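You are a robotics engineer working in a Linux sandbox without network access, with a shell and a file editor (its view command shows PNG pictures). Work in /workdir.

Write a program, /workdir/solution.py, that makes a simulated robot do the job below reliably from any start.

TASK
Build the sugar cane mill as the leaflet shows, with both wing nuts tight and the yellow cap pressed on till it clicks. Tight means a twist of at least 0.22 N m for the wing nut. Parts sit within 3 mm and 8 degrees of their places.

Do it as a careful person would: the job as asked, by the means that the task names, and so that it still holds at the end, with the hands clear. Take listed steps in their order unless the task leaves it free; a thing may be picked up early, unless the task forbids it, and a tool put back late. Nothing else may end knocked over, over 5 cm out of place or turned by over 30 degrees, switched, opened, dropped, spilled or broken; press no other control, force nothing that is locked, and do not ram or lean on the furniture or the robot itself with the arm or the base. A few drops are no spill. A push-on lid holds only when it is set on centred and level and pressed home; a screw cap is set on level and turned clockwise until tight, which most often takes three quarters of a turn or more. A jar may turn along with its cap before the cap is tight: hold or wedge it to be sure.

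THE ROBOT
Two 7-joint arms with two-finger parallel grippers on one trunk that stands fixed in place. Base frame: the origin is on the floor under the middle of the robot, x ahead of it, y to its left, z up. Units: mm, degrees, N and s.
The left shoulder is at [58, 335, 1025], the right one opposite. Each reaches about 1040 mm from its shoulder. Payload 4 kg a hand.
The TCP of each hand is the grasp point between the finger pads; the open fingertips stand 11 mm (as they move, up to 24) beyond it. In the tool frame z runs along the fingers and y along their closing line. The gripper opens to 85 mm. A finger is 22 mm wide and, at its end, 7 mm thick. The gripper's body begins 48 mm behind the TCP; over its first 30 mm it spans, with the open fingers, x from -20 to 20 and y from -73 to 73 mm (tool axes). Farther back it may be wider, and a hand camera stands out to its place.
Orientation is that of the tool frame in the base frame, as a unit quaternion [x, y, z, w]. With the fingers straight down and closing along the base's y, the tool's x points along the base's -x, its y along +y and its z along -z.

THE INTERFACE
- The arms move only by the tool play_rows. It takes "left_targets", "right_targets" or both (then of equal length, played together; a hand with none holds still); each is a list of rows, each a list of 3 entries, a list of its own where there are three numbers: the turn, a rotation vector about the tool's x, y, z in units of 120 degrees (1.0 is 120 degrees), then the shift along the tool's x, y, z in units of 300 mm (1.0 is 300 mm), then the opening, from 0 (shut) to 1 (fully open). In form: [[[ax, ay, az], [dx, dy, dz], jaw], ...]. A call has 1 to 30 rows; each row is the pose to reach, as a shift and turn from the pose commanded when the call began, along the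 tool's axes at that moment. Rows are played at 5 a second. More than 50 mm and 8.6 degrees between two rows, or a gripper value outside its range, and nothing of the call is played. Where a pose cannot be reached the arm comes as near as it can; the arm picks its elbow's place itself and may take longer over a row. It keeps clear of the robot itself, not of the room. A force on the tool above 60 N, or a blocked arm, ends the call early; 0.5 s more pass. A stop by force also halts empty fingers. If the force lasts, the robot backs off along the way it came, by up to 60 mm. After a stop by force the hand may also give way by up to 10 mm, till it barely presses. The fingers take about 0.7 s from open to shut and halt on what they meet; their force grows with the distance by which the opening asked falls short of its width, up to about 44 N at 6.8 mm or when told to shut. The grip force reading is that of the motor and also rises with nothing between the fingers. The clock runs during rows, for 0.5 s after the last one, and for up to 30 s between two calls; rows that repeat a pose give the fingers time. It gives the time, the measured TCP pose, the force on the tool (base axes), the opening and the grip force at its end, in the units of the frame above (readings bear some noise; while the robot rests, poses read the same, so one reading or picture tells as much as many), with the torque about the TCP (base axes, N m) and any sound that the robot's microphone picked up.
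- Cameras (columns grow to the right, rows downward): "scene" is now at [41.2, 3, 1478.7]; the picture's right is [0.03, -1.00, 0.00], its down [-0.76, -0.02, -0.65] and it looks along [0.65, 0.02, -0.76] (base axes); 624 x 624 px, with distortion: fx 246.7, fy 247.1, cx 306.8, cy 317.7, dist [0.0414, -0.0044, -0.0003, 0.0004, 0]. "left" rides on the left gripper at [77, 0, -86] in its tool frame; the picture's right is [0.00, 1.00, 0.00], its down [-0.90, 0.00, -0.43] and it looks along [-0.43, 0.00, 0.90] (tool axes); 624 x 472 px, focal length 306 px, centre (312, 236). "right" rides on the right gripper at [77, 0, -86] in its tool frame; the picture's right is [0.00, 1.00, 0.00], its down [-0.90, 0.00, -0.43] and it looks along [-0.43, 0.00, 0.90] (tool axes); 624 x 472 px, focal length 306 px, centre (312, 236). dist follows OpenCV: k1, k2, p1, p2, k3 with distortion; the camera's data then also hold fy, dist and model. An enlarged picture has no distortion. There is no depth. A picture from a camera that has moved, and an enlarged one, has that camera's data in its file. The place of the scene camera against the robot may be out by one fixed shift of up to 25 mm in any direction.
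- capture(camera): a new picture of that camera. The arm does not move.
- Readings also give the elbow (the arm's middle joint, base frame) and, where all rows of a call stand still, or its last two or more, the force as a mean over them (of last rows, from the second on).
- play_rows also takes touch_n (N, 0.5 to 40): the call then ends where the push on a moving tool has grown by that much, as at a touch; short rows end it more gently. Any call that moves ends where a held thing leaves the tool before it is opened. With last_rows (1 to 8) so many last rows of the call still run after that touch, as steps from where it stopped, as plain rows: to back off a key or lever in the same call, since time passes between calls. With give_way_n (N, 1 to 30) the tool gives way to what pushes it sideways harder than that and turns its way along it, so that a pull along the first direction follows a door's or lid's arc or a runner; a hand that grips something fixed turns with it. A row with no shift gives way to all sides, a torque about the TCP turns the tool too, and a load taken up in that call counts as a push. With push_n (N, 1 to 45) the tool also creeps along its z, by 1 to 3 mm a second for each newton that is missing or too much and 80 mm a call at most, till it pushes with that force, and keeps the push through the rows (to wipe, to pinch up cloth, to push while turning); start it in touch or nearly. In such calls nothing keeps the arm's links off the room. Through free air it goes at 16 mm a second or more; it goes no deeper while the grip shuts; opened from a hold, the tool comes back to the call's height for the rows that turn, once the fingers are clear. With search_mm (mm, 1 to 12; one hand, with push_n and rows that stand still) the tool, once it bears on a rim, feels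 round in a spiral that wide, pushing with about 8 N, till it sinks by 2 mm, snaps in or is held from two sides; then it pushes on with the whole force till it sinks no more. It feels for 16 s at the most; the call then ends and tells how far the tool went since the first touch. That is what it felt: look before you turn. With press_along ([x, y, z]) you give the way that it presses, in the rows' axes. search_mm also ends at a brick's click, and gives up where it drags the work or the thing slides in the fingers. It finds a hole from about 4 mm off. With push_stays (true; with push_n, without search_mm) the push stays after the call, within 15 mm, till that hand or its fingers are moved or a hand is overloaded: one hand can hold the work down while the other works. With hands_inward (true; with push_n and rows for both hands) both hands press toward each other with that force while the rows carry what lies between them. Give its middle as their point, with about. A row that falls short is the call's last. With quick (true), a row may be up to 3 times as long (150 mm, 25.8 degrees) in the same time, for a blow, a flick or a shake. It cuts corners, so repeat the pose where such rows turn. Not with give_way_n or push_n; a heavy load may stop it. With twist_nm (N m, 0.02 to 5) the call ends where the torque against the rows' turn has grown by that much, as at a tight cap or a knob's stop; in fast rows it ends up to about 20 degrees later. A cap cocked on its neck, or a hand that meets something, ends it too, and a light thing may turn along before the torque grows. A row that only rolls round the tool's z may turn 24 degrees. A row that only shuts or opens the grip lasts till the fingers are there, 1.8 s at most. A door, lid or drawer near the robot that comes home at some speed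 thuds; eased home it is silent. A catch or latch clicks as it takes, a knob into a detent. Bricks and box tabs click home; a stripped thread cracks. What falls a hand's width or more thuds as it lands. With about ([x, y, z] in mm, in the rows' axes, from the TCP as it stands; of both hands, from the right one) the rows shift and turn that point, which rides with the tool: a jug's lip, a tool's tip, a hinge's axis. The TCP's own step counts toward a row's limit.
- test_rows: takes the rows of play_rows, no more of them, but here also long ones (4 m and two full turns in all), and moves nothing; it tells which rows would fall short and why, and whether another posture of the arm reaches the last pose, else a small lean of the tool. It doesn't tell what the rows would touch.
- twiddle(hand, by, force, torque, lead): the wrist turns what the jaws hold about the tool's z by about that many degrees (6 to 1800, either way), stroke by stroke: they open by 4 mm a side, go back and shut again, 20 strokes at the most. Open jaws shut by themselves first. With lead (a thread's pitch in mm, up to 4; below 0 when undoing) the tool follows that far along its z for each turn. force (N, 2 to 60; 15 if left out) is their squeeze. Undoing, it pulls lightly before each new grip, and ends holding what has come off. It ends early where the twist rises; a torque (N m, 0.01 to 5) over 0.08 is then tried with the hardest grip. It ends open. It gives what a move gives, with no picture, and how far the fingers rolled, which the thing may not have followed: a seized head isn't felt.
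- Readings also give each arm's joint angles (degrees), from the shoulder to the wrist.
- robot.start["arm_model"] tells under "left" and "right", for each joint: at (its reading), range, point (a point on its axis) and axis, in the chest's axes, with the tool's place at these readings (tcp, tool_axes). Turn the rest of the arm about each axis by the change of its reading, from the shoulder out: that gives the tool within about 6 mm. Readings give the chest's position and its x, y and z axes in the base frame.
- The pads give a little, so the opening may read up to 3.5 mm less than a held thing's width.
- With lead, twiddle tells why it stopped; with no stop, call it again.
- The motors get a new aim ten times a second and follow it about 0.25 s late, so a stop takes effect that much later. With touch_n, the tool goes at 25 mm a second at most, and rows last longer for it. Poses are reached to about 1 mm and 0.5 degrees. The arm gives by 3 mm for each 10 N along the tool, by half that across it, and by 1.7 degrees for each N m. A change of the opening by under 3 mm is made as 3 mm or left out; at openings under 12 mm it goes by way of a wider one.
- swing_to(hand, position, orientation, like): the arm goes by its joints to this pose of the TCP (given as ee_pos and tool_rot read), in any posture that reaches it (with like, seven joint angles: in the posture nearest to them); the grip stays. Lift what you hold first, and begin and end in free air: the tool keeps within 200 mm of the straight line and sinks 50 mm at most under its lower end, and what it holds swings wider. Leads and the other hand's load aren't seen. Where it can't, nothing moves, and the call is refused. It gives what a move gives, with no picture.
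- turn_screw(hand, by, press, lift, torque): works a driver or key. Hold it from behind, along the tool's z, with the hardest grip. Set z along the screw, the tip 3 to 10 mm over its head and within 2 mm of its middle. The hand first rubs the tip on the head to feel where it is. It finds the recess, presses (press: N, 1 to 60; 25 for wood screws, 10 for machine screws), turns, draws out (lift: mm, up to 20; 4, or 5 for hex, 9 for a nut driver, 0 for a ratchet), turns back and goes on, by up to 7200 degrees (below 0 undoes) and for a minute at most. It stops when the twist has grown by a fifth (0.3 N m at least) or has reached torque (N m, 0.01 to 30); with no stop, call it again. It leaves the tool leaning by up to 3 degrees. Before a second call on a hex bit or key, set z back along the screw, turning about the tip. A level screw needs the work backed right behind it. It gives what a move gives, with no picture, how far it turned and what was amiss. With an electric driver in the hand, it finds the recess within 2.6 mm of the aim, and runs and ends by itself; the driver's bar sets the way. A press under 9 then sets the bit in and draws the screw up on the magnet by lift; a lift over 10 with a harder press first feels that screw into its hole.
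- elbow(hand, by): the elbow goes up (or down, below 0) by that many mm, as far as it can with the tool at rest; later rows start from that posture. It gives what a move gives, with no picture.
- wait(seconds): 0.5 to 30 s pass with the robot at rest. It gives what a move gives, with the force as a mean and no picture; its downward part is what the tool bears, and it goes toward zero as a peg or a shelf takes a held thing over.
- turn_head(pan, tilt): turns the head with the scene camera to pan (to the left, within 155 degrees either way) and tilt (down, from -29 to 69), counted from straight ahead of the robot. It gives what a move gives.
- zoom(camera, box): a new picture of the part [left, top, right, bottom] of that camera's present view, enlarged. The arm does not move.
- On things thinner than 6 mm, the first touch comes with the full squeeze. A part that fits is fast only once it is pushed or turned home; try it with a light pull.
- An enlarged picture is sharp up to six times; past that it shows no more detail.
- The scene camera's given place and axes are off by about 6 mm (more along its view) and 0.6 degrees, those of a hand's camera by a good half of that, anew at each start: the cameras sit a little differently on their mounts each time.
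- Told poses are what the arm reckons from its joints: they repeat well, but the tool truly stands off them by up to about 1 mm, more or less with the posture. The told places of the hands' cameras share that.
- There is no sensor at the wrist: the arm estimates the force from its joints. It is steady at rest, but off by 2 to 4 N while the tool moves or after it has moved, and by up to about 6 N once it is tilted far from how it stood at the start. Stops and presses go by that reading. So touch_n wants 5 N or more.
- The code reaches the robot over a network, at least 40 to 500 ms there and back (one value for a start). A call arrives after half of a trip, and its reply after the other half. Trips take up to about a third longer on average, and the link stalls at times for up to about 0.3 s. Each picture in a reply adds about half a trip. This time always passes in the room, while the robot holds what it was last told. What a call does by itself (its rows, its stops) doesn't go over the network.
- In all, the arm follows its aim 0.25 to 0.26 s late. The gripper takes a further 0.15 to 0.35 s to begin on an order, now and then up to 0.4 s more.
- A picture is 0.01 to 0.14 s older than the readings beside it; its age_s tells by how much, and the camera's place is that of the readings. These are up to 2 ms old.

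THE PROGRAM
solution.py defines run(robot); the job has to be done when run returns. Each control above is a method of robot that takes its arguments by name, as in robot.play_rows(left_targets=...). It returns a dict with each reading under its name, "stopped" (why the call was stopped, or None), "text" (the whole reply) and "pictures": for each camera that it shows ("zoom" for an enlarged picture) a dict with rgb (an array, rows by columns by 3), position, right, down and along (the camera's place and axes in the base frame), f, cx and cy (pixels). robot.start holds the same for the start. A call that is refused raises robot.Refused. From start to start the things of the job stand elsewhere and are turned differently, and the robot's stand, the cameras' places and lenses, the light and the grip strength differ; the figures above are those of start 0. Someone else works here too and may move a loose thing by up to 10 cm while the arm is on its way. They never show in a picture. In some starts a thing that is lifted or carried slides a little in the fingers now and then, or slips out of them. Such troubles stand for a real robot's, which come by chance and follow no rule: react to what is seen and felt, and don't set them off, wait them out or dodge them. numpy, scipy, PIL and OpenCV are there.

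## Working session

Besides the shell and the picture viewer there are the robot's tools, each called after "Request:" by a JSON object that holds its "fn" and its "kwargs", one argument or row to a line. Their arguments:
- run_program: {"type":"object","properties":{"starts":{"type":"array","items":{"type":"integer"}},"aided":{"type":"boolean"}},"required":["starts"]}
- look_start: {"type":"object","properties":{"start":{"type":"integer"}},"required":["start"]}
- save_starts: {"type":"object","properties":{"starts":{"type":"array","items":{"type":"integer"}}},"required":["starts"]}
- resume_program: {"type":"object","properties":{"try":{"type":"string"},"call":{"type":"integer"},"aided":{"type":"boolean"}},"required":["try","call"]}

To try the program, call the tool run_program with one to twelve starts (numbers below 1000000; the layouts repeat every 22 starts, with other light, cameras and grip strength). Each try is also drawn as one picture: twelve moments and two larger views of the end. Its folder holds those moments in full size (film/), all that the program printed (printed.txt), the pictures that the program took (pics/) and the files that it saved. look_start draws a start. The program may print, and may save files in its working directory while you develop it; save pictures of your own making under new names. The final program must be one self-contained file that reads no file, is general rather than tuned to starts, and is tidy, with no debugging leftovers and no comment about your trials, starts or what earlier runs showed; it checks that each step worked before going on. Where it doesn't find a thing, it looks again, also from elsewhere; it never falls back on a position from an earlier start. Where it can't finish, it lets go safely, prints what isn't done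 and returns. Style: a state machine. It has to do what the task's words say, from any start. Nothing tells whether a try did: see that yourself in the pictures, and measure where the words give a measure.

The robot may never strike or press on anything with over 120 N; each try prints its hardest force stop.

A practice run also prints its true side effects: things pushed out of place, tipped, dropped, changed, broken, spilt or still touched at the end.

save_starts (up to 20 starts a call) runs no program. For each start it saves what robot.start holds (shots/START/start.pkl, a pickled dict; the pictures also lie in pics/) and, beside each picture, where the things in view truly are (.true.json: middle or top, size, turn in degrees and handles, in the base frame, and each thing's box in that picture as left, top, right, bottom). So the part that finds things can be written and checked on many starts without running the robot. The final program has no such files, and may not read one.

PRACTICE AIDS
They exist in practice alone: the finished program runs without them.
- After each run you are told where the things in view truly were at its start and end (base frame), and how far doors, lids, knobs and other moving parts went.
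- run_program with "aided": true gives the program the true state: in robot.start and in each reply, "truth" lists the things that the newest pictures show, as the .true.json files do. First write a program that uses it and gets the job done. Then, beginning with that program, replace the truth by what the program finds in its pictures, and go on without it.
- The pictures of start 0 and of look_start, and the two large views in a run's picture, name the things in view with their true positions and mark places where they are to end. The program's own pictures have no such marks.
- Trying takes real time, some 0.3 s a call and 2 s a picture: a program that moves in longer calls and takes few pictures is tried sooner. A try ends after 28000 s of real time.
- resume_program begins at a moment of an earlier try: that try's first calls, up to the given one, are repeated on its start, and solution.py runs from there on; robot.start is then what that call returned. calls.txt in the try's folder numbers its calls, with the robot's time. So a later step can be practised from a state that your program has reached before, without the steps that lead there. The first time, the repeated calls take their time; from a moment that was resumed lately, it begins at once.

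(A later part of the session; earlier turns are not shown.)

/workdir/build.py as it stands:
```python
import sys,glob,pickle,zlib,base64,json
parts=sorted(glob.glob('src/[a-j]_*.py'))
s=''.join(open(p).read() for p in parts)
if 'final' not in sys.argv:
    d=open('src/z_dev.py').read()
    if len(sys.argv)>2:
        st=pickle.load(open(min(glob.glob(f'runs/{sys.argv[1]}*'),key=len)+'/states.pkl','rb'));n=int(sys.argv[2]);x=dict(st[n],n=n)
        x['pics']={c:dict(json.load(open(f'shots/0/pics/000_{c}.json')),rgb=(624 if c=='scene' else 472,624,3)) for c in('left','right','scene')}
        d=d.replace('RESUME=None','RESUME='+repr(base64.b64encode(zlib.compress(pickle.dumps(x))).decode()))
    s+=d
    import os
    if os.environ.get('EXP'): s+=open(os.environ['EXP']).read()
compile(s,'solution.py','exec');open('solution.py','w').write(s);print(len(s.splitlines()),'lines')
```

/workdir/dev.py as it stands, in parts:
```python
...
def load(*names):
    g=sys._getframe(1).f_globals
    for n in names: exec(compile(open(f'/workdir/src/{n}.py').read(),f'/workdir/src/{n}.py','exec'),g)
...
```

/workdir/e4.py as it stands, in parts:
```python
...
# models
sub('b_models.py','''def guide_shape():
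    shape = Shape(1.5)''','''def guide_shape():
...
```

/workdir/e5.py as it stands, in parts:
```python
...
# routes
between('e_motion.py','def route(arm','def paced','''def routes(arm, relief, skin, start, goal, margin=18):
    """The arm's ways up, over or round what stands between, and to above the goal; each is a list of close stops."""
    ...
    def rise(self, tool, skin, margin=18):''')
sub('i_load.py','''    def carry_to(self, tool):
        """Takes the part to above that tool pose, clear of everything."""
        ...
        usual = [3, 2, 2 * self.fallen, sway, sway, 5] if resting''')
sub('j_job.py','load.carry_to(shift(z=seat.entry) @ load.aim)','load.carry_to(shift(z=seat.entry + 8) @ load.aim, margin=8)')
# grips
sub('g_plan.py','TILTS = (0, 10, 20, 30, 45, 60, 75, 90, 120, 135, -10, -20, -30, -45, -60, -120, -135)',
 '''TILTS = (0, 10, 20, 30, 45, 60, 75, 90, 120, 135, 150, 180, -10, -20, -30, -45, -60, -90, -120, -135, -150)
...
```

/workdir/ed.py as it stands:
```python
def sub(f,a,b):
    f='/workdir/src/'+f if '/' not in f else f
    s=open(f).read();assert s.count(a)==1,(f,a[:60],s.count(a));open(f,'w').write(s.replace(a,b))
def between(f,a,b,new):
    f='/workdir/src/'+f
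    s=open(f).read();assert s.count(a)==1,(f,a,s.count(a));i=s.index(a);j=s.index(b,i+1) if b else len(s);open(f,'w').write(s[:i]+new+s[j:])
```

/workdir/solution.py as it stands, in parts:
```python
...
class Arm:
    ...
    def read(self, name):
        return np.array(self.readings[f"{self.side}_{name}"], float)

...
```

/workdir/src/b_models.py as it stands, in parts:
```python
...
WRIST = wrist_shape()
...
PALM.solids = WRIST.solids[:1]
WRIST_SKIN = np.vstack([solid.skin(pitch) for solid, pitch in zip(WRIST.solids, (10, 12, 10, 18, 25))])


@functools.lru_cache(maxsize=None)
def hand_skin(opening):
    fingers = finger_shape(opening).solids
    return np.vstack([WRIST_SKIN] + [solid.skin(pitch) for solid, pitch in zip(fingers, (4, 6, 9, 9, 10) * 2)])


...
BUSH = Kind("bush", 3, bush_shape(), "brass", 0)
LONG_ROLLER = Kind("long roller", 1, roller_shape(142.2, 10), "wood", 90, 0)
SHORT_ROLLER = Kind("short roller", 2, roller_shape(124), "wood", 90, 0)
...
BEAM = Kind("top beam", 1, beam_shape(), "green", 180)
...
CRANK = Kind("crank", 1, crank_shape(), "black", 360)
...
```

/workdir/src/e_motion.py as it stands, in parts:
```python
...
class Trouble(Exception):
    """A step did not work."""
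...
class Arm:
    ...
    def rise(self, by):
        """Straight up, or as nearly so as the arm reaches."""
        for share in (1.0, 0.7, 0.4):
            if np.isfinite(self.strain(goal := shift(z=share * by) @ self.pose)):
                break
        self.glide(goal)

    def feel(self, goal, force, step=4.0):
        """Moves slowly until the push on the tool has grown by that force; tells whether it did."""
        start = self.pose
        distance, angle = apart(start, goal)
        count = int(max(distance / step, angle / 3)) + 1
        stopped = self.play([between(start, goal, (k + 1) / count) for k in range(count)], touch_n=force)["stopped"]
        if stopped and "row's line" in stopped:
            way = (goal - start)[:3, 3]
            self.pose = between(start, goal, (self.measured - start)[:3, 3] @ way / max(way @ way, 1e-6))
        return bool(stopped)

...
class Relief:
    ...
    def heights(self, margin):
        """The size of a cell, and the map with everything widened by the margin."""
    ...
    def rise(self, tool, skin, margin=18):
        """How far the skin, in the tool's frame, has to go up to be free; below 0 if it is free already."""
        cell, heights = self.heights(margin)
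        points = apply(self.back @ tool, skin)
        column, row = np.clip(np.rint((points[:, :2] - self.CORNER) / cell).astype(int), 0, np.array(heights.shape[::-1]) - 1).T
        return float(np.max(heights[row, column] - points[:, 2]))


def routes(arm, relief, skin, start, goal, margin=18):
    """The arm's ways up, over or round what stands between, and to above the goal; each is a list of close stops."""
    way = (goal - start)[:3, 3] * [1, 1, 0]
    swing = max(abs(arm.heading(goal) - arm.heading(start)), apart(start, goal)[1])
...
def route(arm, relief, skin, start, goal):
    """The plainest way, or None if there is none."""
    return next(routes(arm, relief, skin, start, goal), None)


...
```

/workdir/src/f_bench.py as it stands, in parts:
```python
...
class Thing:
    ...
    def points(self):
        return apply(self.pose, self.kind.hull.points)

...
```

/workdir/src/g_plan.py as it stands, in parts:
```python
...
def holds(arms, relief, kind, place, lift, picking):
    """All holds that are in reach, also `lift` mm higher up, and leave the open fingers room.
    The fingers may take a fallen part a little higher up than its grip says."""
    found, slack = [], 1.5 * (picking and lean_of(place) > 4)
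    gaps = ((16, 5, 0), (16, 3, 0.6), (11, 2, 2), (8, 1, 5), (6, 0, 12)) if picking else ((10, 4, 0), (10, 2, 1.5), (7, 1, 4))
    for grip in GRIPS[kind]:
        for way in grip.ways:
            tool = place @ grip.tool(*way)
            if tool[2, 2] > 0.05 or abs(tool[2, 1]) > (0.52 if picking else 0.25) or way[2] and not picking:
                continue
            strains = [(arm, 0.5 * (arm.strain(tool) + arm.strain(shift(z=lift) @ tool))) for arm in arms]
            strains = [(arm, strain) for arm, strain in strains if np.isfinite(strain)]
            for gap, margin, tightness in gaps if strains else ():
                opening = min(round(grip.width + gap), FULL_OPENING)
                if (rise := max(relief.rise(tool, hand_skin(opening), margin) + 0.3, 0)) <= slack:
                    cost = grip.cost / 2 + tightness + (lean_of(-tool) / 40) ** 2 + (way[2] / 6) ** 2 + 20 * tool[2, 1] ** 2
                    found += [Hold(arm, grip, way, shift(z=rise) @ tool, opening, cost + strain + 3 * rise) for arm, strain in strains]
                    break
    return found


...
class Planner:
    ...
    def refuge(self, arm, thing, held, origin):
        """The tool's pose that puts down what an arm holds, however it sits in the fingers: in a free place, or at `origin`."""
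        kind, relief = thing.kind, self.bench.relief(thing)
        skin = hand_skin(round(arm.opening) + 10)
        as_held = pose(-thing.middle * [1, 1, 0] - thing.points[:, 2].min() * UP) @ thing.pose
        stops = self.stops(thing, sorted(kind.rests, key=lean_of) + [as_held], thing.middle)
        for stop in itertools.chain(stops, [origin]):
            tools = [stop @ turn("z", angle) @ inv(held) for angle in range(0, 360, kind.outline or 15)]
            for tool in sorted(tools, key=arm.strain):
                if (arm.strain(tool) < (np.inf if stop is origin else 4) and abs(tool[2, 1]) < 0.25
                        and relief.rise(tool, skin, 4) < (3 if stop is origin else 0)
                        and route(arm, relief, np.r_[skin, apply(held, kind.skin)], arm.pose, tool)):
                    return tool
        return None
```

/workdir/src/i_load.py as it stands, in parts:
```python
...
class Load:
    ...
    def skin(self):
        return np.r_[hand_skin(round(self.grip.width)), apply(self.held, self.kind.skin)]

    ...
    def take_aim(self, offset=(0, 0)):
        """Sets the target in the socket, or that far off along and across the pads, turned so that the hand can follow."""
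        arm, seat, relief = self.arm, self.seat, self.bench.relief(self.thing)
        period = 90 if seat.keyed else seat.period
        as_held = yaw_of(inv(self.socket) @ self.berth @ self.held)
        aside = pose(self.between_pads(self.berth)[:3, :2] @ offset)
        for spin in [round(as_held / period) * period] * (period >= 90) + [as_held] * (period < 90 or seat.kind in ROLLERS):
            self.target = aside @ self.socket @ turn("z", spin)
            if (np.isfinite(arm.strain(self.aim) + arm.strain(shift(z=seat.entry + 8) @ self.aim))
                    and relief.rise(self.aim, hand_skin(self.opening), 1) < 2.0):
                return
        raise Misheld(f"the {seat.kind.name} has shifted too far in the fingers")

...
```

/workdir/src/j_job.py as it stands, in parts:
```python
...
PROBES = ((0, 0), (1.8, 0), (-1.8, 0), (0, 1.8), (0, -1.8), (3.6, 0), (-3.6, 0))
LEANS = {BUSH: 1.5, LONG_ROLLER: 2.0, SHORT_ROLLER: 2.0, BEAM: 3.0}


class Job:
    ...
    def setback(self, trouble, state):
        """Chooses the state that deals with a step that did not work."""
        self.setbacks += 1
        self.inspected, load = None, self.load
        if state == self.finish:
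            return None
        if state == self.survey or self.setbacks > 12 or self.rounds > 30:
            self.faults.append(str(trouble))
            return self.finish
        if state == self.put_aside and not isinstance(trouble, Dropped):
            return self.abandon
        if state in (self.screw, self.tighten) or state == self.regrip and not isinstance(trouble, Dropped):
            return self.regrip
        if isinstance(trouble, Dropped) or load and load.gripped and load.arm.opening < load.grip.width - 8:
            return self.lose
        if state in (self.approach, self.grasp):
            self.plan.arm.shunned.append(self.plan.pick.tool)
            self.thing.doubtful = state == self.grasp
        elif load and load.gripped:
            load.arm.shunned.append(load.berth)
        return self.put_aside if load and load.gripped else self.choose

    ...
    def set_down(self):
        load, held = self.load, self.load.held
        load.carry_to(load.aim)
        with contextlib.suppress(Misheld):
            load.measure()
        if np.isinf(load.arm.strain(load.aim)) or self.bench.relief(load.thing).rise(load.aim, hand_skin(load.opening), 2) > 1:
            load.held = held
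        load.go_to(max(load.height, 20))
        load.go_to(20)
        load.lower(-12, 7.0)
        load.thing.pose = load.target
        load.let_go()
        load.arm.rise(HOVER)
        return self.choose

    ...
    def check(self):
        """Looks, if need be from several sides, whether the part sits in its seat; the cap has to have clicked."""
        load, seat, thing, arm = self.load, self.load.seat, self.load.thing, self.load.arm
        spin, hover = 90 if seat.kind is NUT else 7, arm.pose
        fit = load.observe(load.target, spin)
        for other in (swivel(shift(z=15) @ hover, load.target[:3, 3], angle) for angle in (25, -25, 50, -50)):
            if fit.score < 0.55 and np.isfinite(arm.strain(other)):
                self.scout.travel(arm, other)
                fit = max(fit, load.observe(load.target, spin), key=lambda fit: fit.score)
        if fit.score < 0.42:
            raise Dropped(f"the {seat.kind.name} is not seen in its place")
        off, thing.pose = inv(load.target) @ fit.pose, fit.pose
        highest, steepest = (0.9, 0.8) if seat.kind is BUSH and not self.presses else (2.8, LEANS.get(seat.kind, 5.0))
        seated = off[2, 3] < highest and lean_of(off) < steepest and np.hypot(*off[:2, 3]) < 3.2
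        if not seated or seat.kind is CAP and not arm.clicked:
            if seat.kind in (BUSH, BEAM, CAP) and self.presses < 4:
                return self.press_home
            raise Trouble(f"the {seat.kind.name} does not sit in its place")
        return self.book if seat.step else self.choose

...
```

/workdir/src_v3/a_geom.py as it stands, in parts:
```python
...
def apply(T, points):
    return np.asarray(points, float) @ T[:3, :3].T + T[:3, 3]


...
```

```bash
cd /workdir && python - <<'E'
from ed import *
sub('b_models.py','''WRIST_SKIN = np.vstack([solid.skin(pitch) for solid, pitch in zip(WRIST.solids, (10, 12, 10, 18, 25))])
''','''WRIST_SKIN = np.vstack([solid.skin(pitch) for solid, pitch in zip(WRIST.solids, (10, 12, 10, 18, 25))])
LINK_SKIN = WRIST_SKIN[WRIST_SKIN[:, 2] < -140]
''')
sub('e_motion.py','''        return float(np.max(heights[row, column] - points[:, 2]))
''','''        return float(np.max(heights[row, column] - points[:, 2]))

    def hand_rise(self, tool, opening, margin):
        """The same for a hand whose fingers come close to things; the arm's last link keeps its distance."""
        return max(self.rise(tool, hand_skin(opening), margin), self.rise(tool, LINK_SKIN))
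''')
sub('g_plan.py','relief.rise(tool, hand_skin(opening), margin) + 0.3','relief.hand_rise(tool, opening, margin) + 0.3')
sub('i_load.py','relief.rise(self.aim, hand_skin(self.opening), 1) < 2.0','relief.hand_rise(self.aim, self.opening, 1) < 2.0')
sub('j_job.py','.rise(load.aim, hand_skin(load.opening), 2) > 1','.hand_rise(load.aim, load.opening, 2) > 1')
sub('g_plan.py','''        skin = hand_skin(round(arm.opening) + 10)
''','''        opening = round(arm.opening) + 10
''')
sub('g_plan.py','''relief.rise(tool, skin, 4) < (3 if stop is origin else 0)
                        and route(arm, relief, np.r_[skin, apply(held, kind.skin)], arm.pose, tool)):''','''relief.hand_rise(tool, opening, 4) < (3 if stop is origin else 0)
                        and route(arm, relief, np.r_[hand_skin(opening), apply(held, kind.skin)], arm.pose, tool)):''')
sub('e_motion.py','''        if stopped and "row's line" in stopped:
''','''        if stopped and "on something" in stopped:
            self.shunned += [goal] * 3
            raise Trouble(f"the {self.side} arm is in the way: {stopped}")
        if stopped and "row's line" in stopped:
''')
sub('j_job.py','''        highest, steepest = (0.9, 0.8) if seat.kind is BUSH and not self.presses else (2.8, LEANS.get(seat.kind, 5.0))
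''','''        highest, steepest = (0.9, 0.8) if seat.kind is BUSH and not self.presses else LIMITS.get(seat.kind, (2.8, 5.0))
''')
sub('j_job.py','''LEANS = {BUSH: 1.5, LONG_ROLLER: 2.0, SHORT_ROLLER: 2.0, BEAM: 3.0}
''','''LIMITS = {BUSH: (2.8, 1.5), LONG_ROLLER: (2.8, 2.0), SHORT_ROLLER: (2.8, 2.0), BEAM: (2.8, 3.0), CRANK: (4.8, 6.0)}  # height, lean
''')
E
grep -h "on something" runs/*/log.txt | sed 's/.*the arm was blocked/blocked/; s/|.*//' | sort | uniq -c; cat p1.py; (time python p1.py 0 1 2 3 4 5 6 7 8 9 > /tmp/p1a.txt) 2>&1 | grep real & (python p1.py 10 11 12 13 14 15 16 17 18 19 > /tmp/p1b.txt); wait; cat /tmp/p1a.txt /tmp/p1b.txt | cut -c1-220 | tail -24
```

```text
      5 blocked (forearm on something outside)    
      1 blocked (hand on something outside); the commanded pose is now the measured one    
      2 blocked (upper arm on something outside)    
      4 blocked (upper arm on something outside); the commanded pose is now the measured one 
      1 blocked (upper arm on something outside); the commanded pose is now the measured one   
      1 blocked (upper arm on something outside); the commanded pose is now the measured one    
from sv import *
load('f_bench','g_plan')
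import time
def layout(k):
    s=pickle.load(open(f'shots/{k}/start.pkl','rb'));truth={}
    for f in glob.glob(f'shots/{k}/pics/*.true.json'):
        for t in json.load(open(f))['things']: truth[(t['name'],tuple(t['centre']))]=t
    v=View(s['pictures']['scene']);g=v.ground(v.pixels,740);r=np.hypot(g[...,0],g[...,1]);near=(r<1000)&(r>400)&(g[...,0]>100)
    cal=pickle.load(open('cal.pkl','rb'));c=[m for d,(m,_) in cal.items() if d.endswith(f'start{k}')]
    if c: b=c[0]
    else:
        maps={c:m*near for c,m in colour_maps(v,near).items()}
        b=max([m for p,a in blobs(v,maps['green'],760,4000)[:4] for m in match(v,maps,BASE,np.eye(4),p,760,90)],key=lambda r:r[0])[1]
        if abs(wrap(yaw_of(b)-bearing(b[:3,3])))>90: b=slide(v,maps,BASE,spun(BASE,b,180),30)[1]
        # remove the camera's shift by the gears
        gs=[t['centre'] for t in truth.values() if 'gear' in t['name']];bl=[v.ground(p,728) for p,a in blobs(v,maps['red'],728,800)]
        off=[min((np.array(q)-x for x in bl),key=np.linalg.norm) for q in gs];off=np.median([o for o in off if np.linalg.norm(o)<50],0)
        b=shift(640,round((b[1,3]+off[1]+10)/50)*50-10,760.5)@turn('z',45*round(yaw_of(b)/45))
    B=Bench(shift(*b[:2,3],760.5)@turn('z',yaw_of(b)));B.fixtures=[(LEAFLET.shape,B.mill@shift(235,0,-DECK))]
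    for d,l in pickle.load(open('leaf.pkl','rb')).items():
        if d.endswith(f'start{k}'): B.fixtures=[(LEAFLET.shape,shift(z=-3.7)@l)]
    for t in truth.values():
        kd,p=true_pose(t);B.things.append(Thing(kd,p))
    if HOLDER in B.missing():
        g=B.loose(GUIDE)[0].pose;B.things.append(Thing(HOLDER,shift(*g[:2,3],720)@turn('z',wrap(yaw_of(g)-yaw_of(b),180)+yaw_of(b)-90)@shift(-110)))
    return B,[Arm(None,h,s) for h in('left','right')]
if __name__=='__main__':
  for k in map(int,sys.argv[1:]):
    t0=time.time();B,arms=layout(k);P=Planner(arms,B);seats=leaflet_seats();out=[]
    while seats:
        now=[s for s in seats if s.step==seats[0].step];th=[t for t in B.loose() if t.kind in[s.kind for s in now]]
        p=P.plan(th,now)
        if p and not p.seat: out.append(f'[{p.arm.side[0]}{p.pick.tilt},{p.pick.grip.width} ({p.cost:.0f})->{apply(inv(B.mill),p.goal[:3,3])[:2].round()}]');p.thing.pose=p.goal;continue
        if p: out.append(f"{p.thing.kind.name.split()[-1][:3]}:{p.arm.side[0]}{p.pick.tilt}{'r%d'%p.pick.roll if p.pick.roll else ''}"+(f'({p.cost:.0f})' if p.cost>4 else ''));t,s=p.thing,p.seat
        else:
            s=now[0];t=([t for t in th if t.kind is s.kind]or[Thing(s.kind,np.eye(4))])[0];out.append(f'FAIL-{s.kind.name}{t.middle.round() if t in th else "?"}p{len(P.picks(t))}')
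            if t not in B.things: B.things.append(t)
        t.seat=s;t.pose=B.mill@s.pose;seats.remove(s)
    print(k,B.mill[:2,3].round(),' '.join(out),round(time.time()-t0))
real	2m8.384s
0 [690.  40.] bus:r10 bus:l20 bus:r20 rol:l10 rol:l10 rol:l10 gui:l0 bea:r30r-12(11) nut:l0 [l10,18 (2)->[-120.   50.]] nut:r0 gea:r20 gea:r10 gea:r30 cra:l10(8) cap:r20 13
1 [640.  40.] bus:l10 bus:r10 bus:r10 rol:l20 rol:l0 rol:l20 gui:l0 bea:l0 nut:l0 [l10,18 (4)->[-120.    0.]] nut:r0 gea:r10 gea:r10 gea:r10 cra:r10 cap:r20 13
2 [640.  39.] bus:r10 bus:r0 bus:l10 rol:l45(11) rol:l20 rol:r20 gui:l0 bea:r10r-6(5) nut:l0 [l10,18 (4)->[-120.    0.]] nut:r0 gea:r10 gea:r0 gea:r10 cra:r10 cap:r10 12
3 [640. -12.] bus:r0 bus:r0 bus:l10 rol:l0 rol:l10 rol:l10 gui:l0 bea:r30 nut:l0 nut:r0 gea:r10 gea:r0 gea:l0 cra:r-10 cap:r20 11
4 [640.  40.] bus:l20 bus:l10 bus:r10 rol:l0 rol:l10 rol:l10 gui:l0 bea:l0 nut:l0 [l10,18 (3)->[-120.   50.]] nut:r0 gea:r10 gea:r10 gea:r20 cra:r10 cap:r10 15
5 [640.  90.] bus:l10 bus:r0 bus:l10 [l-45,50 (8)->[-73. 472.]] rol:l10 rol:l10 rol:l0 gui:l0 bea:l0 nut:l0 nut:l0 gea:r10 gea:r10 gea:l20 [l10,22 (5)->[-120.    7.]] cra:l0 cap:r10 13
6 [ 639. -262.] bus:r0 bus:r0 bus:r20 rol:r0 rol:r10 rol:r20 gui:r0 bea:r0 nut:r0 [r20,18 (1)->[ 40. 250.]] nut:r0 gea:r0 gea:r0 gea:r20 [r10,22 (8)->[120. -93.]] cra:r10 FAIL-cap?p0 12
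7 [640. -60.] bus:l10 bus:r10 bus:r0 rol:r20 rol:l10 rol:l30 gui:l0 bea:r0r-6 nut:l0 [l10,18 (4)->[-120.    0.]] nut:r0 gea:r0 gea:r0 gea:r10 cra:r0 cap:r10 13
8 [640.  40.] bus:r10 bus:l10 bus:r10 rol:l0 rol:l0 rol:l10 gui:l0 bea:r10r-6(5) nut:l0 [l20,18 (6)->[-120.    0.]] nut:r0 gea:r10 gea:r0 gea:r10 cra:r20 cap:r10 13
9 [640. -10.] bus:l20 bus:r0 bus:r10 rol:l10 rol:l0 rol:l10 gui:l0 bea:r10 nut:l0 [l10,18 (2)->[-120.   50.]] nut:r0 gea:r10 gea:r0 gea:l20 cra:r20 cap:r20 12
10 [642. -59.] bus:r0 bus:r0 bus:l20 rol:l60(13) rol:l10 rol:l20 gui:l0 bea:r10 nut:l0 [l10,18 (4)->[-120.    0.]] nut:r0 gea:r0 gea:r0 gea:r20 cra:r0 cap:r0 12
11 [640. -60.] bus:r0 bus:l10 bus:r0 rol:l20 rol:l10 rol:l10 gui:l0 bea:r0r-6 nut:l0 [l10,18 (5)->[-120.    0.]] nut:r0 gea:r0 gea:r0 gea:r10 cra:r0 cap:r0 15
12 [640.  40.] bus:r10 bus:l20 bus:l0 rol:l0 rol:l10 rol:l10 gui:l0 bea:l0 nut:l0 [l0,18 (7)->[-120.    0.]] nut:r0 gea:r10 gea:r10 gea:r10 cra:r-10 cap:r10 13
13 [640.  40.] bus:r10 bus:l20 bus:l10 rol:l10 rol:l0 rol:l10 gui:l0 bea:l0 [l10,18 (2)->[120. 200.]] nut:l0 [l20,18 (6)->[-120.    0.]] nut:r0 gea:r10 gea:r10 gea:l20 cra:l20 cap:r10 14
14 [640. -10.] bus:l10 bus:r0 bus:r10 rol:l0 rol:l10 rol:l20 gui:l0 bea:l30r-6(7) nut:l0 [l20,18 (7)->[-120.    0.]] nut:r0 gea:r10 gea:r0 gea:r20 cra:r0 cap:r10 13
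15 [640. -59.] bus:r10 bus:r0 bus:l10 rol:l10 rol:l10 rol:l20 gui:l0 bea:r0 [l30,40 (7)->[ 80. 250.]] nut:l0 [l20,18 (5)->[-120.    0.]] nut:r0 gea:r0 gea:r0 gea:r10 cra:r10 cap:r0 16
16 [565. 480.] bus:l0 bus:l0 bus:l0 rol:l0 rol:l0 FAIL-long roller?p0 gui:l0 bea:l-10r6 nut:l0 nut:l0 gea:l10 gea:l10 gea:l30 cra:l0 cap:l45 10
17 [640.  40.] bus:r10 bus:r0 bus:l0 rol:l0 rol:l10 rol:l0 gui:l0 bea:l0r6 nut:l0 [l10,18 (4)->[-120.    0.]] nut:r0 gea:r10 gea:r10 gea:r30 cra:r10 cap:r10 14
18 [640.  90.] bus:l10 bus:l0 bus:l10 rol:l10 rol:l10 rol:l0 gui:l0 bea:l0r6 nut:l0 [l0,4 (9)->[ 90. 150.]] nut:l0 gea:r10 gea:r10 gea:l10 cra:r10 cap:r20 14
19 [640.  90.] bus:r20 bus:l0 bus:r20 rol:l10 rol:l0 rol:l0 gui:l0 bea:l-10 nut:l0 [l10,18 (4)->[-120.    0.]] nut:r0 gea:r10 gea:r10 gea:l10 cra:r10 cap:r20 12
```

```bash
cd /workdir && grep -l "hand on something" runs/*/log.txt; python build.py final && python - <<'E'
import ast,re,collections
s=open('solution.py').read();t=ast.parse(s)
defs=[n.name for n in ast.walk(t) if isinstance(n,(ast.FunctionDef,ast.ClassDef))]
defs+=[x.id for n in t.body if isinstance(n,ast.Assign) for g in n.targets for x in ast.walk(g) if isinstance(x,ast.Name)]
c=collections.Counter(re.findall(r'\w+',s))
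print('unused',[d for d in defs if c[d]<2 and not d.startswith('__')])
st={n.attr for n in ast.walk(t) if isinstance(n,ast.Attribute) and isinstance(n.ctx,ast.Store)};ld={n.attr for n in ast.walk(t) if isinstance(n,ast.Attribute) and isinstance(n.ctx,ast.Load)}
print('attrs never read',st-ld)
for f in ast.walk(t):
    if isinstance(f,ast.FunctionDef):
        S={n.id for n in ast.walk(f) if isinstance(n,ast.Name) and isinstance(n.ctx,ast.Store)}|{a.arg for a in f.args.args};L={n.id for n in ast.walk(f) if isinstance(n,ast.Name) and isinstance(n.ctx,ast.Load)}
        u=S-L-{'_','self'}
        if u: print(f.name,u)
print('long lines',sum(len(l)>135 for l in s.splitlines()),max(map(len,s.splitlines())))
E
sed -n 1,30p solution.py; grep -nE "print\(|open\(|import " solution.py
```

```text
runs/017_start3/log.txt
2578 lines
unused []
attrs never read set()
long lines 2 140
"""Builds the table-top sugar cane mill of the leaflet with two arms.

Every part has a small CAD model.  Parts are found by colour, measured by fitting the
models' edges to pictures, and put in place under force control.  Units: mm, degrees, N.
"""
import contextlib
import functools
import itertools
import math

import cv2
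import numpy as np
from scipy.ndimage import gaussian_filter1d
from scipy.optimize import least_squares
from scipy.spatial import ConvexHull
from scipy.spatial.transform import Rotation

# ------------------------------------------------------------------ poses

UP = np.array([0.0, 0.0, 1.0])


def unit(v):
    return v / np.linalg.norm(v, axis=-1, keepdims=True)


def wrap(angle, period=360.0):
    return (angle + period / 2) % period - period / 2


6:import contextlib
7:import functools
8:import itertools
9:import math
11:import cv2
12:import numpy as np
13:from scipy.ndimage import gaussian_filter1d
14:from scipy.optimize import least_squares
15:from scipy.spatial import ConvexHull
16:from scipy.spatial.transform import Rotation
2222:            print(f"Not done: step {int(seat.step)}, the {seat.kind.name} is not mounted.")
2224:            print(f"Not done: {fault}.")
```

```bash
cd /workdir && python - <<'E'
from ed import *
sub('j_job.py','''            self.faults.append(str(trouble))
            return self.finish
''','''            self.faults.append(str(trouble))
            return self.finish
        print(f"Trying again: {trouble}.")
''')
E
grep -n "hand on something" runs/017_start3/log.txt | cut -c1-170; awk 'length>135' solution.py; rm -rf src_v4; cp -r src src_v4; python build.py final; cp solution.py final_a.py
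```

```text
443: 628 1239.3       r play_ 1 {'touch_n': np.float64(9.0)} [636.3 -13.4 918.6] w24.1 F [-0.4 -1.9  2. ] Tz0.24 stopped in row 1 (right hand): the arm was blocked (hand 
        """Takes the best of these (kind, fit) pairs as a thing, if it is good enough, and neither floats nor lies under the bench's top."""
        for arm, heading, tilt, farther in itertools.product(arms or self.arms, range(-90, 91, 30), range(-10, 61, 10), (0, 40, 90, 150)):
2579 lines
```

Request:
{"fn": "run_program", "kwargs": {
  "starts": [20,21,44,45,47,50,53,55,56,57]
}}

```text
start 20: the program ran to its end; ended at 1327 s after 574 calls; force stops 0; side effects: none; picture: runs/033_start20/film.png
truly, at the start (base frame, mm): brass bush middle [787.0, 228.0, 729.0], turned 99.0 degrees; short roller middle [490.0, 570.0, 782.0], turned -41.0 degrees; red gear wheel middle [564.0, -380.0, 731.0], turned 88.0 degrees; brass bush middle [644.0, -202.0, 729.0], turned -173.0 degrees; long drive roller middle [644.0, 319.0, 796.0], turned 6.0 degrees; red gear wheel middle [826.0, -166.0, 731.0], turned 93.0 degrees; brass bush middle [664.0, -143.0, 729.0], turned 84.0 degrees; short roller middle [467.0, 286.0, 782.0], turned 56.0 degrees; red gear wheel middle [506.0, -251.0, 731.0], turned -154.0 degrees; cane guide middle [556.0, 304.0, 759.0], turned 0.0 degrees; top beam middle [529.0, 97.0, 728.0], turned -94.0 degrees; mill crank middle [494.0, -137.0, 755.0], turned 153.0 degrees; wing nut middle [689.0, 597.0, 730.0], turned -143.0 degrees; wing nut middle [830.0, 341.0, 730.0], turned -16.0 degrees; yellow shaft cap middle [717.0, -254.0, 728.0], turned 87.0 degrees; wooden roller holder middle [556.0, 414.0, 731.0], turned -90.0 degrees
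truly, at the end (base frame, mm): short roller middle [641.0, 36.0, 815.0], turned -74.0 degrees; red gear wheel middle [641.0, 36.0, 867.0], turned 105.0 degrees; long drive roller middle [641.0, 89.0, 829.0], turned 0.0 degrees; red gear wheel middle [641.0, 89.0, 867.0], turned 90.0 degrees; brass bush middle [640.0, 144.0, 760.0], turned 84.0 degrees; short roller middle [641.0, 144.0, 815.0], turned 15.0 degrees; red gear wheel middle [641.0, 144.0, 867.0], turned -165.0 degrees; cane guide middle [599.0, 117.0, 795.0], turned 90.0 degrees; top beam middle [641.0, 90.0, 848.0], turned -90.0 degrees; mill crank middle [686.0, 89.0, 911.0], turned 0.0 degrees; wing nut middle [640.0, 206.0, 866.0], turned 176.0 degrees; wing nut middle [640.0, -26.0, 866.0], turned -21.0 degrees; yellow shaft cap middle [642.0, 89.0, 904.0], turned 89.0 degrees; wooden roller holder middle [556.0, 414.0, 731.0], turned -90.0 degrees
Trying again: stopped in row 6 (right hand): the held thing left the tool; the commanded pose is now the measured one.
Trying again: the right arm did not get there: stopped in row 20 (right hand): the arm was blocked (upper arm on something outside); the commanded pose is now the measured one.
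Trying again: the right arm did not get there: stopped in row 30 (right hand): the arm was blocked (upper arm on something outside); the commanded pose is now the measured one.

start 21: the program ran to its end; ended at 22 s after 9 calls; force stops 0; side effects: none; picture: runs/033_start21/film.png
truly, at the start (base frame, mm): brass bush middle [799.0, 93.0, 729.0], turned -22.0 degrees; short roller middle [473.0, 276.0, 782.0], turned 2.0 degrees; red gear wheel middle [729.0, -87.0, 731.0], turned 60.0 degrees; brass bush middle [795.0, -265.0, 729.0], turned -162.0 degrees; long drive roller middle [573.0, 446.0, 796.0], turned -66.0 degrees; red gear wheel middle [773.0, -495.0, 731.0], turned -46.0 degrees; brass bush middle [649.0, -275.0, 729.0], turned 42.0 degrees; short roller middle [675.0, 284.0, 745.0], turned 92.0 degrees; red gear wheel middle [547.0, -557.0, 731.0], turned 89.0 degrees; cane guide middle [550.0, 157.0, 759.0], turned 0.0 degrees; top beam middle [542.0, -154.0, 728.0], turned 73.0 degrees; mill crank middle [556.0, -375.0, 755.0], turned -33.0 degrees; wing nut middle [547.0, 42.0, 730.0], turned -102.0 degrees; wing nut middle [809.0, 237.0, 730.0], turned -59.0 degrees; yellow shaft cap middle [590.0, -447.0, 728.0], turned 11.0 degrees; wooden roller holder middle [550.0, 267.0, 731.0], turned -90.0 degrees
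truly, at the end (base frame, mm): brass bush middle [799.0, 93.0, 729.0], turned -22.0 degrees; short roller middle [473.0, 276.0, 782.0], turned 2.0 degrees; red gear wheel middle [729.0, -87.0, 731.0], turned 60.0 degrees; brass bush middle [795.0, -265.0, 729.0], turned -162.0 degrees; long drive roller middle [573.0, 446.0, 796.0], turned -66.0 degrees; red gear wheel middle [773.0, -495.0, 731.0], turned -46.0 degrees; brass bush middle [649.0, -275.0, 729.0], turned 42.0 degrees; short roller middle [675.0, 284.0, 745.0], turned 92.0 degrees; red gear wheel middle [547.0, -557.0, 731.0], turned 89.0 degrees; cane guide middle [550.0, 157.0, 759.0], turned 0.0 degrees; top beam middle [542.0, -154.0, 728.0], turned 73.0 degrees; mill crank middle [556.0, -375.0, 755.0], turned -33.0 degrees; wing nut middle [547.0, 42.0, 730.0], turned -102.0 degrees; wing nut middle [809.0, 237.0, 730.0], turned -59.0 degrees; yellow shaft cap middle [590.0, -447.0, 728.0], turned 11.0 degrees; wooden roller holder middle [550.0, 267.0, 731.0], turned -90.0 degrees
Not done: step 2, the bush is not mounted.
Not done: step 2, the bush is not mounted.
Not done: step 2, the bush is not mounted.
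Not done: step 3, the long roller is not mounted.
Not done: step 3, the short roller is not mounted.
Not done: step 3, the short roller is not mounted.
Not done: step 4, the cane guide is not mounted.
Not done: step 5, the top beam is not mounted.
Not done: step 6, the wing nut is not mounted.
Not done: step 6, the wing nut is not mounted.
Not done: step 7, the gear is not mounted.
Not done: step 7, the gear is not mounted.
Not done: step 7, the gear is not mounted.
Not done: step 8, the crank is not mounted.
Not done: step 9, the cap is not mounted.
Not done: the scene camera does not show the base clearly.

start 44: the program ran to its end; ended at 1706 s after 668 calls; force stops 0; side effects: none; picture: runs/033_start44/film.png
truly, at the start (base frame, mm): brass bush middle [860.0, 272.0, 729.0], turned -77.0 degrees; short roller middle [746.0, 256.0, 782.0], turned -95.0 degrees; red gear wheel middle [614.0, -231.0, 731.0], turned -84.0 degrees; brass bush middle [610.0, -342.0, 729.0], turned -159.0 degrees; long drive roller middle [595.0, 104.0, 796.0], turned 127.0 degrees; red gear wheel middle [880.0, -323.0, 731.0], turned 120.0 degrees; brass bush middle [572.0, -468.0, 729.0], turned 114.0 degrees; short roller middle [742.0, 492.0, 782.0], turned 63.0 degrees; red gear wheel middle [711.0, -241.0, 731.0], turned 140.0 degrees; cane guide middle [598.0, 285.0, 759.0], turned 2.0 degrees; top beam middle [821.0, -51.0, 728.0], turned 96.0 degrees; mill crank middle [547.0, -4.0, 755.0], turned 120.0 degrees; wing nut middle [675.0, 332.0, 730.0], turned -90.0 degrees; wing nut middle [519.0, 221.0, 730.0], turned -19.0 degrees; yellow shaft cap middle [767.0, -401.0, 728.0], turned -95.0 degrees; wooden roller holder middle [593.0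, 395.0, 731.0], turned -88.0 degrees
truly, at the end (base frame, mm): short roller middle [691.0, -14.0, 815.0], turned -165.0 degrees; red gear wheel middle [691.0, -15.0, 867.0], turned -76.0 degrees; long drive roller middle [691.0, 40.0, 829.0], turned 89.0 degrees; red gear wheel middle [691.0, 93.0, 867.0], turned 106.0 degrees; short roller middle [691.0, 94.0, 815.0], turned 15.0 degrees; red gear wheel middle [691.0, 40.0, 867.0], turned 180.0 degrees; cane guide middle [648.0, 67.0, 795.0], turned 90.0 degrees; top beam middle [691.0, 40.0, 848.0], turned 90.0 degrees; mill crank middle [736.0, 40.0, 911.0], turned -1.0 degrees; wing nut middle [690.0, -76.0, 866.0], turned -166.0 degrees; wing nut middle [690.0, 156.0, 866.0], turned -28.0 degrees; yellow shaft cap middle [692.0, 40.0, 904.0], turned -81.0 degrees; wooden roller holder middle [593.0, 394.0, 731.0], turned -87.0 degrees
Trying again: stopped in row 16 (right hand): the held thing left the tool; the commanded pose is now the measured one.
Trying again: stopped in row 11 (right hand): the held thing left the tool; the commanded pose is now the measured one.
Trying again: stopped in row 4 (right hand): the held thing left the tool; the commanded pose is now the measured one.
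Trying again: stopped in row 8 (left hand): the held thing left the tool; the commanded pose is now the measured one.
Trying again: the top beam is not clearly seen in the fingers.

start 45: the program ran to its end; ended at 1795 s after 681 calls; force stops 0; side effects: none; picture: runs/033_start45/film.png
truly, at the start (base frame, mm): brass bush middle [789.0, 288.0, 729.0], turned 117.0 degrees; short roller middle [782.0, 420.0, 782.0], turned 86.0 degrees; red gear wheel middle [727.0, -307.0, 731.0], turned -177.0 degrees; brass bush middle [730.0, -212.0, 729.0], turned -107.0 degrees; long drive roller middle [462.0, 371.0, 796.0], turned -71.0 degrees; red gear wheel middle [620.0, -247.0, 731.0], turned -120.0 degrees; brass bush middle [558.0, -174.0, 729.0], turned -91.0 degrees; short roller middle [780.0, 142.0, 782.0], turned -69.0 degrees; red gear wheel middle [593.0, -453.0, 731.0], turned -151.0 degrees; cane guide middle [568.0, 253.0, 759.0], turned 3.0 degrees; top beam middle [512.0, 65.0, 728.0], turned -87.0 degrees; mill crank middle [488.0, -175.0, 755.0], turned 104.0 degrees; wing nut middle [724.0, 247.0, 730.0], turned -89.0 degrees; wing nut middle [606.0, 560.0, 730.0], turned -169.0 degrees; yellow shaft cap middle [788.0, -117.0, 728.0], turned 99.0 degrees; wooden roller holder middle [562.0, 363.0, 731.0], turned -87.0 degrees
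truly, at the end (base frame, mm): short roller middle [640.0, 94.0, 815.0], turned 105.0 degrees; red gear wheel middle [639.0, -14.0, 867.0], turned -166.0 degrees; long drive roller middle [640.0, 39.0, 829.0], turned -89.0 degrees; red gear wheel middle [639.0, 94.0, 867.0], turned -75.0 degrees; short roller middle [640.0, -14.0, 815.0], turned -74.0 degrees; red gear wheel middle [640.0, 40.0, 867.0], turned -89.0 degrees; cane guide middle [598.0, 67.0, 795.0], turned 90.0 degrees; top beam middle [639.0, 39.0, 848.0], turned -90.0 degrees; mill crank middle [684.0, 40.0, 911.0], turned 1.0 degrees; wing nut middle [640.0, -76.0, 866.0], turned -158.0 degrees; wing nut middle [640.0, 156.0, 866.0], turned 164.0 degrees; yellow shaft cap middle [640.0, 39.0, 904.0], turned 113.0 degrees; wooden roller holder middle [562.0, 363.0, 731.0], turned -87.0 degrees
Trying again: stopped in row 5 (right hand): the held thing left the tool; the commanded pose is now the measured one.
Trying again: stopped in row 10 (right hand): the held thing left the tool; the commanded pose is now the measured one.
Trying again: stopped in row 11 (right hand): the held thing left the tool; the commanded pose is now the measured one.
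Trying again: the fingers did not get hold of the wing nut.
Trying again: stopped in row 6 (right hand): the held thing left the tool; the commanded pose is now the measured one.

start 47: the program ran to its end; ended at 1198 s after 480 calls; force stops 0; side effects: none; picture: runs/033_start47/film.png
truly, at the start (base frame, mm): brass bush middle [765.0, 327.0, 729.0], turned -133.0 degrees; short roller middle [690.0, 267.0, 782.0], turned 160.0 degrees; red gear wheel middle [512.0, 1.0, 731.0], turned 38.0 degrees; brass bush middle [483.0, -248.0, 729.0], turned -123.0 degrees; long drive roller middle [659.0, 451.0, 796.0], turned 27.0 degrees; red gear wheel middle [710.0, -351.0, 731.0], turned -12.0 degrees; brass bush middle [511.0, -134.0, 729.0], turned 68.0 degrees; short roller middle [689.0, 358.0, 782.0], turned -61.0 degrees; red gear wheel middle [583.0, -392.0, 731.0], turned -17.0 degrees; cane guide middle [546.0, 203.0, 759.0], turned 3.0 degrees; top beam middle [777.0, 10.0, 728.0], turned -107.0 degrees; mill crank middle [584.0, -260.0, 755.0], turned 167.0 degrees; wing nut middle [501.0, 85.0, 730.0], turned -116.0 degrees; wing nut middle [517.0, 483.0, 730.0], turned -50.0 degrees; yellow shaft cap middle [845.0, -316.0, 728.0], turned 22.0 degrees; wooden roller holder middle [541.0, 313.0, 731.0], turned -87.0 degrees
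truly, at the end (base frame, mm): short roller middle [640.0, 44.0, 815.0], turned -165.0 degrees; red gear wheel middle [640.0, 44.0, 867.0], turned 15.0 degrees; long drive roller middle [640.0, -10.0, 829.0], turned 0.0 degrees; red gear wheel middle [640.0, -64.0, 867.0], turned 15.0 degrees; short roller middle [640.0, -64.0, 815.0], turned -75.0 degrees; red gear wheel middle [640.0, -10.0, 867.0], turned 0.0 degrees; cane guide middle [598.0, 17.0, 795.0], turned 90.0 degrees; top beam middle [640.0, -10.0, 848.0], turned -90.0 degrees; mill crank middle [684.0, -10.0, 911.0], turned 0.0 degrees; wing nut middle [640.0, -126.0, 866.0], turned -159.0 degrees; wing nut middle [640.0, 106.0, 866.0], turned -70.0 degrees; yellow shaft cap middle [641.0, -10.0, 904.0], turned 51.0 degrees; pan support middle [590.0, 870.0, 742.0], turned -94.0 degrees
Trying again: stopped in row 9 (right hand): the held thing left the tool; the commanded pose is now the measured one.

start 50: the program ran to its end; ended at 1622 s after 597 calls; force stops 0; side effects: none; picture: runs/033_start50/film.png
truly, at the start (base frame, mm): brass bush middle [713.0, 136.0, 729.0], turned 139.0 degrees; short roller middle [710.0, -75.0, 782.0], turned 10.0 degrees; red gear wheel middle [605.0, -628.0, 731.0], turned 160.0 degrees; brass bush middle [560.0, -209.0, 729.0], turned 110.0 degrees; long drive roller middle [482.0, 207.0, 796.0], turned -87.0 degrees; red gear wheel middle [732.0, -765.0, 731.0], turned 67.0 degrees; brass bush middle [578.0, -472.0, 729.0], turned 51.0 degrees; short roller middle [553.0, -64.0, 782.0], turned -4.0 degrees; red gear wheel middle [507.0, -558.0, 731.0], turned -111.0 degrees; cane guide middle [583.0, 7.0, 759.0], turned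 -10.0 degrees; top beam middle [478.0, -344.0, 728.0], turned -93.0 degrees; mill crank middle [719.0, -332.0, 755.0], turned -52.0 degrees; wing nut middle [779.0, -54.0, 730.0], turned 41.0 degrees; wing nut middle [741.0, -194.0, 730.0], turned -42.0 degrees; wooden roller holder middle [601.0, 116.0, 731.0], turned -100.0 degrees
truly, at the end (base frame, mm): short roller middle [639.0, -314.0, 815.0], turned 15.0 degrees; red gear wheel middle [640.0, -260.0, 867.0], turned 179.0 degrees; brass bush middle [639.0, -260.0, 760.0], turned 109.0 degrees; long drive roller middle [640.0, -260.0, 829.0], turned 180.0 degrees; red gear wheel middle [638.0, -314.0, 867.0], turned 104.0 degrees; brass bush middle [640.0, -206.0, 759.0], turned 65.0 degrees; short roller middle [640.0, -206.0, 815.0], turned 13.0 degrees; red gear wheel middle [640.0, -206.0, 867.0], turned -75.0 degrees; cane guide middle [597.0, -233.0, 795.0], turned -90.0 degrees; top beam middle [640.0, -260.0, 848.0], turned -90.0 degrees; mill crank middle [684.0, -260.0, 911.0], turned 0.0 degrees; wing nut middle [640.0, -144.0, 866.0], turned -29.0 degrees; wing nut middle [640.0, -376.0, 866.0], turned 0.0 degrees; yellow shaft cap middle [640.0, -260.0, 904.0], turned 71.0 degrees; pan support middle [590.0, 620.0, 742.0], turned -94.0 degrees
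Trying again: the short roller does not sit in its place.
Trying again: the right arm did not get there: stopped in row 5 (right hand): the arm was blocked; the commanded pose is now the measured one.
Trying again: the right arm did not get there: None.
Trying again: stopped in row 11 (right hand): the held thing left the tool; the commanded pose is now the measured one.
Trying again: the fingers did not get hold of the wing nut.

start 53: the program ran to its end; ended at 1211 s after 515 calls; force stops 0; side effects: none; picture: runs/033_start53/film.png
truly, at the start (base frame, mm): brass bush middle [787.0, 112.0, 729.0], turned -44.0 degrees; short roller middle [667.0, 217.0, 782.0], turned 173.0 degrees; red gear wheel middle [754.0, 23.0, 731.0], turned 12.0 degrees; brass bush middle [638.0, -257.0, 729.0], turned -77.0 degrees; long drive roller middle [744.0, 265.0, 796.0], turned 109.0 degrees; red gear wheel middle [528.0, -202.0, 731.0], turned 1.0 degrees; brass bush middle [700.0, -220.0, 729.0], turned 23.0 degrees; short roller middle [488.0, 487.0, 782.0], turned -81.0 degrees; red gear wheel middle [760.0, -443.0, 731.0], turned 169.0 degrees; cane guide middle [565.0, 193.0, 759.0], turned -3.0 degrees; top beam middle [492.0, 2.0, 728.0], turned -90.0 degrees; mill crank middle [764.0, -141.0, 755.0], turned 98.0 degrees; wing nut middle [700.0, 346.0, 730.0], turned 134.0 degrees; wing nut middle [476.0, 205.0, 730.0], turned 62.0 degrees; yellow shaft cap middle [816.0, -271.0, 728.0], turned 95.0 degrees; wooden roller holder middle [572.0, 303.0, 731.0], turned -93.0 degrees
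truly, at the end (base frame, mm): short roller middle [640.0, -64.0, 816.0], turned -165.0 degrees; red gear wheel middle [640.0, 45.0, 867.0], turned 16.0 degrees; long drive roller middle [640.0, -10.0, 829.0], turned 91.0 degrees; red gear wheel middle [641.0, -63.0, 867.0], turned 15.0 degrees; short roller middle [640.0, 45.0, 815.0], turned -75.0 degrees; red gear wheel middle [640.0, -9.0, 867.0], turned -179.0 degrees; cane guide middle [598.0, 17.0, 795.0], turned 90.0 degrees; top beam middle [640.0, -10.0, 848.0], turned -90.0 degrees; mill crank middle [684.0, -9.0, 911.0], turned 1.0 degrees; wing nut middle [640.0, 106.0, 866.0], turned 116.0 degrees; wing nut middle [640.0, -126.0, 866.0], turned -153.0 degrees; yellow shaft cap middle [640.0, -10.0, 904.0], turned 107.0 degrees; pan support middle [590.0, 870.0, 742.0], turned -94.0 degrees

start 55: the program ran to its end; ended at 1220 s after 523 calls; force stops 0; side effects: none; picture: runs/033_start55/film.png
truly, at the start (base frame, mm): brass bush middle [574.0, 447.0, 729.0], turned -156.0 degrees; short roller middle [658.0, 125.0, 782.0], turned 148.0 degrees; red gear wheel middle [755.0, -246.0, 731.0], turned -158.0 degrees; brass bush middle [629.0, -280.0, 729.0], turned -4.0 degrees; long drive roller middle [713.0, 312.0, 796.0], turned -61.0 degrees; red gear wheel middle [707.0, -482.0, 731.0], turned 52.0 degrees; brass bush middle [669.0, -401.0, 729.0], turned -136.0 degrees; short roller middle [798.0, 187.0, 782.0], turned 144.0 degrees; red gear wheel middle [487.0, -447.0, 731.0], turned 116.0 degrees; cane guide middle [551.0, 144.0, 759.0], turned 2.0 degrees; top beam middle [517.0, -86.0, 728.0], turned -109.0 degrees; mill crank middle [517.0, -322.0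, 755.0], turned 30.0 degrees; wing nut middle [456.0, 139.0, 730.0], turned -175.0 degrees; wing nut middle [814.0, 370.0, 730.0], turned -173.0 degrees; yellow shaft cap middle [573.0, -491.0, 728.0], turned -22.0 degrees; wooden roller holder middle [547.0, 254.0, 731.0], turned -88.0 degrees
truly, at the end (base frame, mm): short roller middle [640.0, -6.0, 815.0], turned 105.0 degrees; red gear wheel middle [640.0, -7.0, 867.0], turned -165.0 degrees; long drive roller middle [640.0, -60.0, 829.0], turned -90.0 degrees; red gear wheel middle [640.0, -115.0, 867.0], turned 15.0 degrees; short roller middle [640.0, -114.0, 815.0], turned 105.0 degrees; red gear wheel middle [640.0, -61.0, 867.0], turned 91.0 degrees; cane guide middle [598.0, -34.0, 795.0], turned 90.0 degrees; top beam middle [640.0, -61.0, 848.0], turned -90.0 degrees; mill crank middle [684.0, -61.0, 911.0], turned 0.0 degrees; wing nut middle [640.0, 56.0, 866.0], turned 160.0 degrees; wing nut middle [640.0, -176.0, 866.0], turned 18.0 degrees; yellow shaft cap middle [640.0, -61.0, 904.0], turned -8.0 degrees; pan support middle [590.0, 820.0, 742.0], turned -94.0 degrees

start 56: the program ran to its end; ended at 1131 s after 497 calls; force stops 0; side effects: none; picture: runs/033_start56/film.png
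truly, at the start (base frame, mm): brass bush middle [550.0, 585.0, 729.0], turned 59.0 degrees; short roller middle [725.0, 414.0, 782.0], turned -62.0 degrees; red gear wheel middle [750.0, -65.0, 731.0], turned -90.0 degrees; brass bush middle [767.0, 53.0, 729.0], turned -12.0 degrees; long drive roller middle [682.0, 288.0, 796.0], turned -104.0 degrees; red gear wheel middle [718.0, -273.0, 731.0], turned -63.0 degrees; brass bush middle [757.0, -128.0, 729.0], turned -6.0 degrees; short roller middle [737.0, 532.0, 782.0], turned -153.0 degrees; red gear wheel middle [568.0, -333.0, 731.0], turned 164.0 degrees; cane guide middle [563.0, 268.0, 759.0], turned 1.0 degrees; top beam middle [511.0, 45.0, 728.0], turned -84.0 degrees; mill crank middle [598.0, -194.0, 755.0], turned -160.0 degrees; wing nut middle [477.0, 310.0, 730.0], turned -118.0 degrees; wing nut middle [728.0, 121.0, 730.0], turned -39.0 degrees; yellow shaft cap middle [778.0, -172.0, 728.0], turned 177.0 degrees; wooden roller holder middle [561.0, 378.0, 731.0], turned -89.0 degrees
truly, at the end (base frame, mm): short roller middle [640.0, 94.0, 815.0], turned -75.0 degrees; red gear wheel middle [640.0, 95.0, 867.0], turned -75.0 degrees; brass bush middle [640.0, -14.0, 760.0], turned -13.0 degrees; long drive roller middle [641.0, 40.0, 829.0], turned -89.0 degrees; red gear wheel middle [641.0, 40.0, 867.0], turned -89.0 degrees; short roller middle [641.0, -14.0, 815.0], turned -165.0 degrees; red gear wheel middle [641.0, -14.0, 867.0], turned -165.0 degrees; cane guide middle [598.0, 67.0, 795.0], turned 90.0 degrees; top beam middle [640.0, 40.0, 848.0], turned -90.0 degrees; mill crank middle [685.0, 41.0, 911.0], turned 1.0 degrees; wing nut middle [640.0, 156.0, 866.0], turned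 170.0 degrees; wing nut middle [640.0, -76.0, 866.0], turned 39.0 degrees; yellow shaft cap middle [641.0, 40.0, 904.0], turned -168.0 degrees; wooden roller holder middle [561.0, 378.0, 731.0], turned -89.0 degrees

start 57: the program ran to its end; ended at 1141 s after 501 calls; force stops 0; side effects: none; picture: runs/033_start57/film.png
truly, at the start (base frame, mm): brass bush middle [663.0, 367.0, 729.0], turned -93.0 degrees; short roller middle [669.0, 306.0, 782.0], turned -91.0 degrees; red gear wheel middle [698.0, -249.0, 731.0], turned -110.0 degrees; brass bush middle [816.0, 172.0, 729.0], turned 0.0 degrees; long drive roller middle [478.0, 518.0, 796.0], turned -105.0 degrees; red gear wheel middle [784.0, 17.0, 731.0], turned -148.0 degrees; brass bush middle [737.0, -178.0, 729.0], turned 86.0 degrees; short roller middle [733.0, 571.0, 782.0], turned -92.0 degrees; red gear wheel middle [705.0, -358.0, 731.0], turned -131.0 degrees; cane guide middle [579.0, 247.0, 759.0], turned 5.0 degrees; top beam middle [491.0, -15.0, 728.0], turned -94.0 degrees; mill crank middle [522.0, -217.0, 755.0], turned -140.0 degrees; wing nut middle [760.0, 122.0, 730.0], turned -100.0 degrees; wing nut middle [853.0, 276.0, 730.0], turned 120.0 degrees; yellow shaft cap middle [546.0, -308.0, 728.0], turned -32.0 degrees; wooden roller holder middle [569.0, 357.0, 731.0], turned -85.0 degrees
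truly, at the end (base frame, mm): short roller middle [640.0, -14.0, 815.0], turned -75.0 degrees; red gear wheel middle [640.0, -14.0, 867.0], turned -75.0 degrees; long drive roller middle [641.0, 40.0, 829.0], turned -90.0 degrees; red gear wheel middle [640.0, 93.0, 867.0], turned -165.0 degrees; short roller middle [640.0, 94.0, 815.0], turned -75.0 degrees; red gear wheel middle [641.0, 40.0, 867.0], turned -90.0 degrees; cane guide middle [597.0, 67.0, 795.0], turned 90.0 degrees; top beam middle [640.0, 40.0, 848.0], turned -90.0 degrees; mill crank middle [685.0, 39.0, 911.0], turned -1.0 degrees; wing nut middle [640.0, -76.0, 866.0], turned -146.0 degrees; wing nut middle [640.0, 156.0, 866.0], turned 147.0 degrees; yellow shaft cap middle [641.0, 40.0, 904.0], turned -47.0 degrees; wooden roller holder middle [568.0, 357.0, 731.0], turned -85.0 degrees
```

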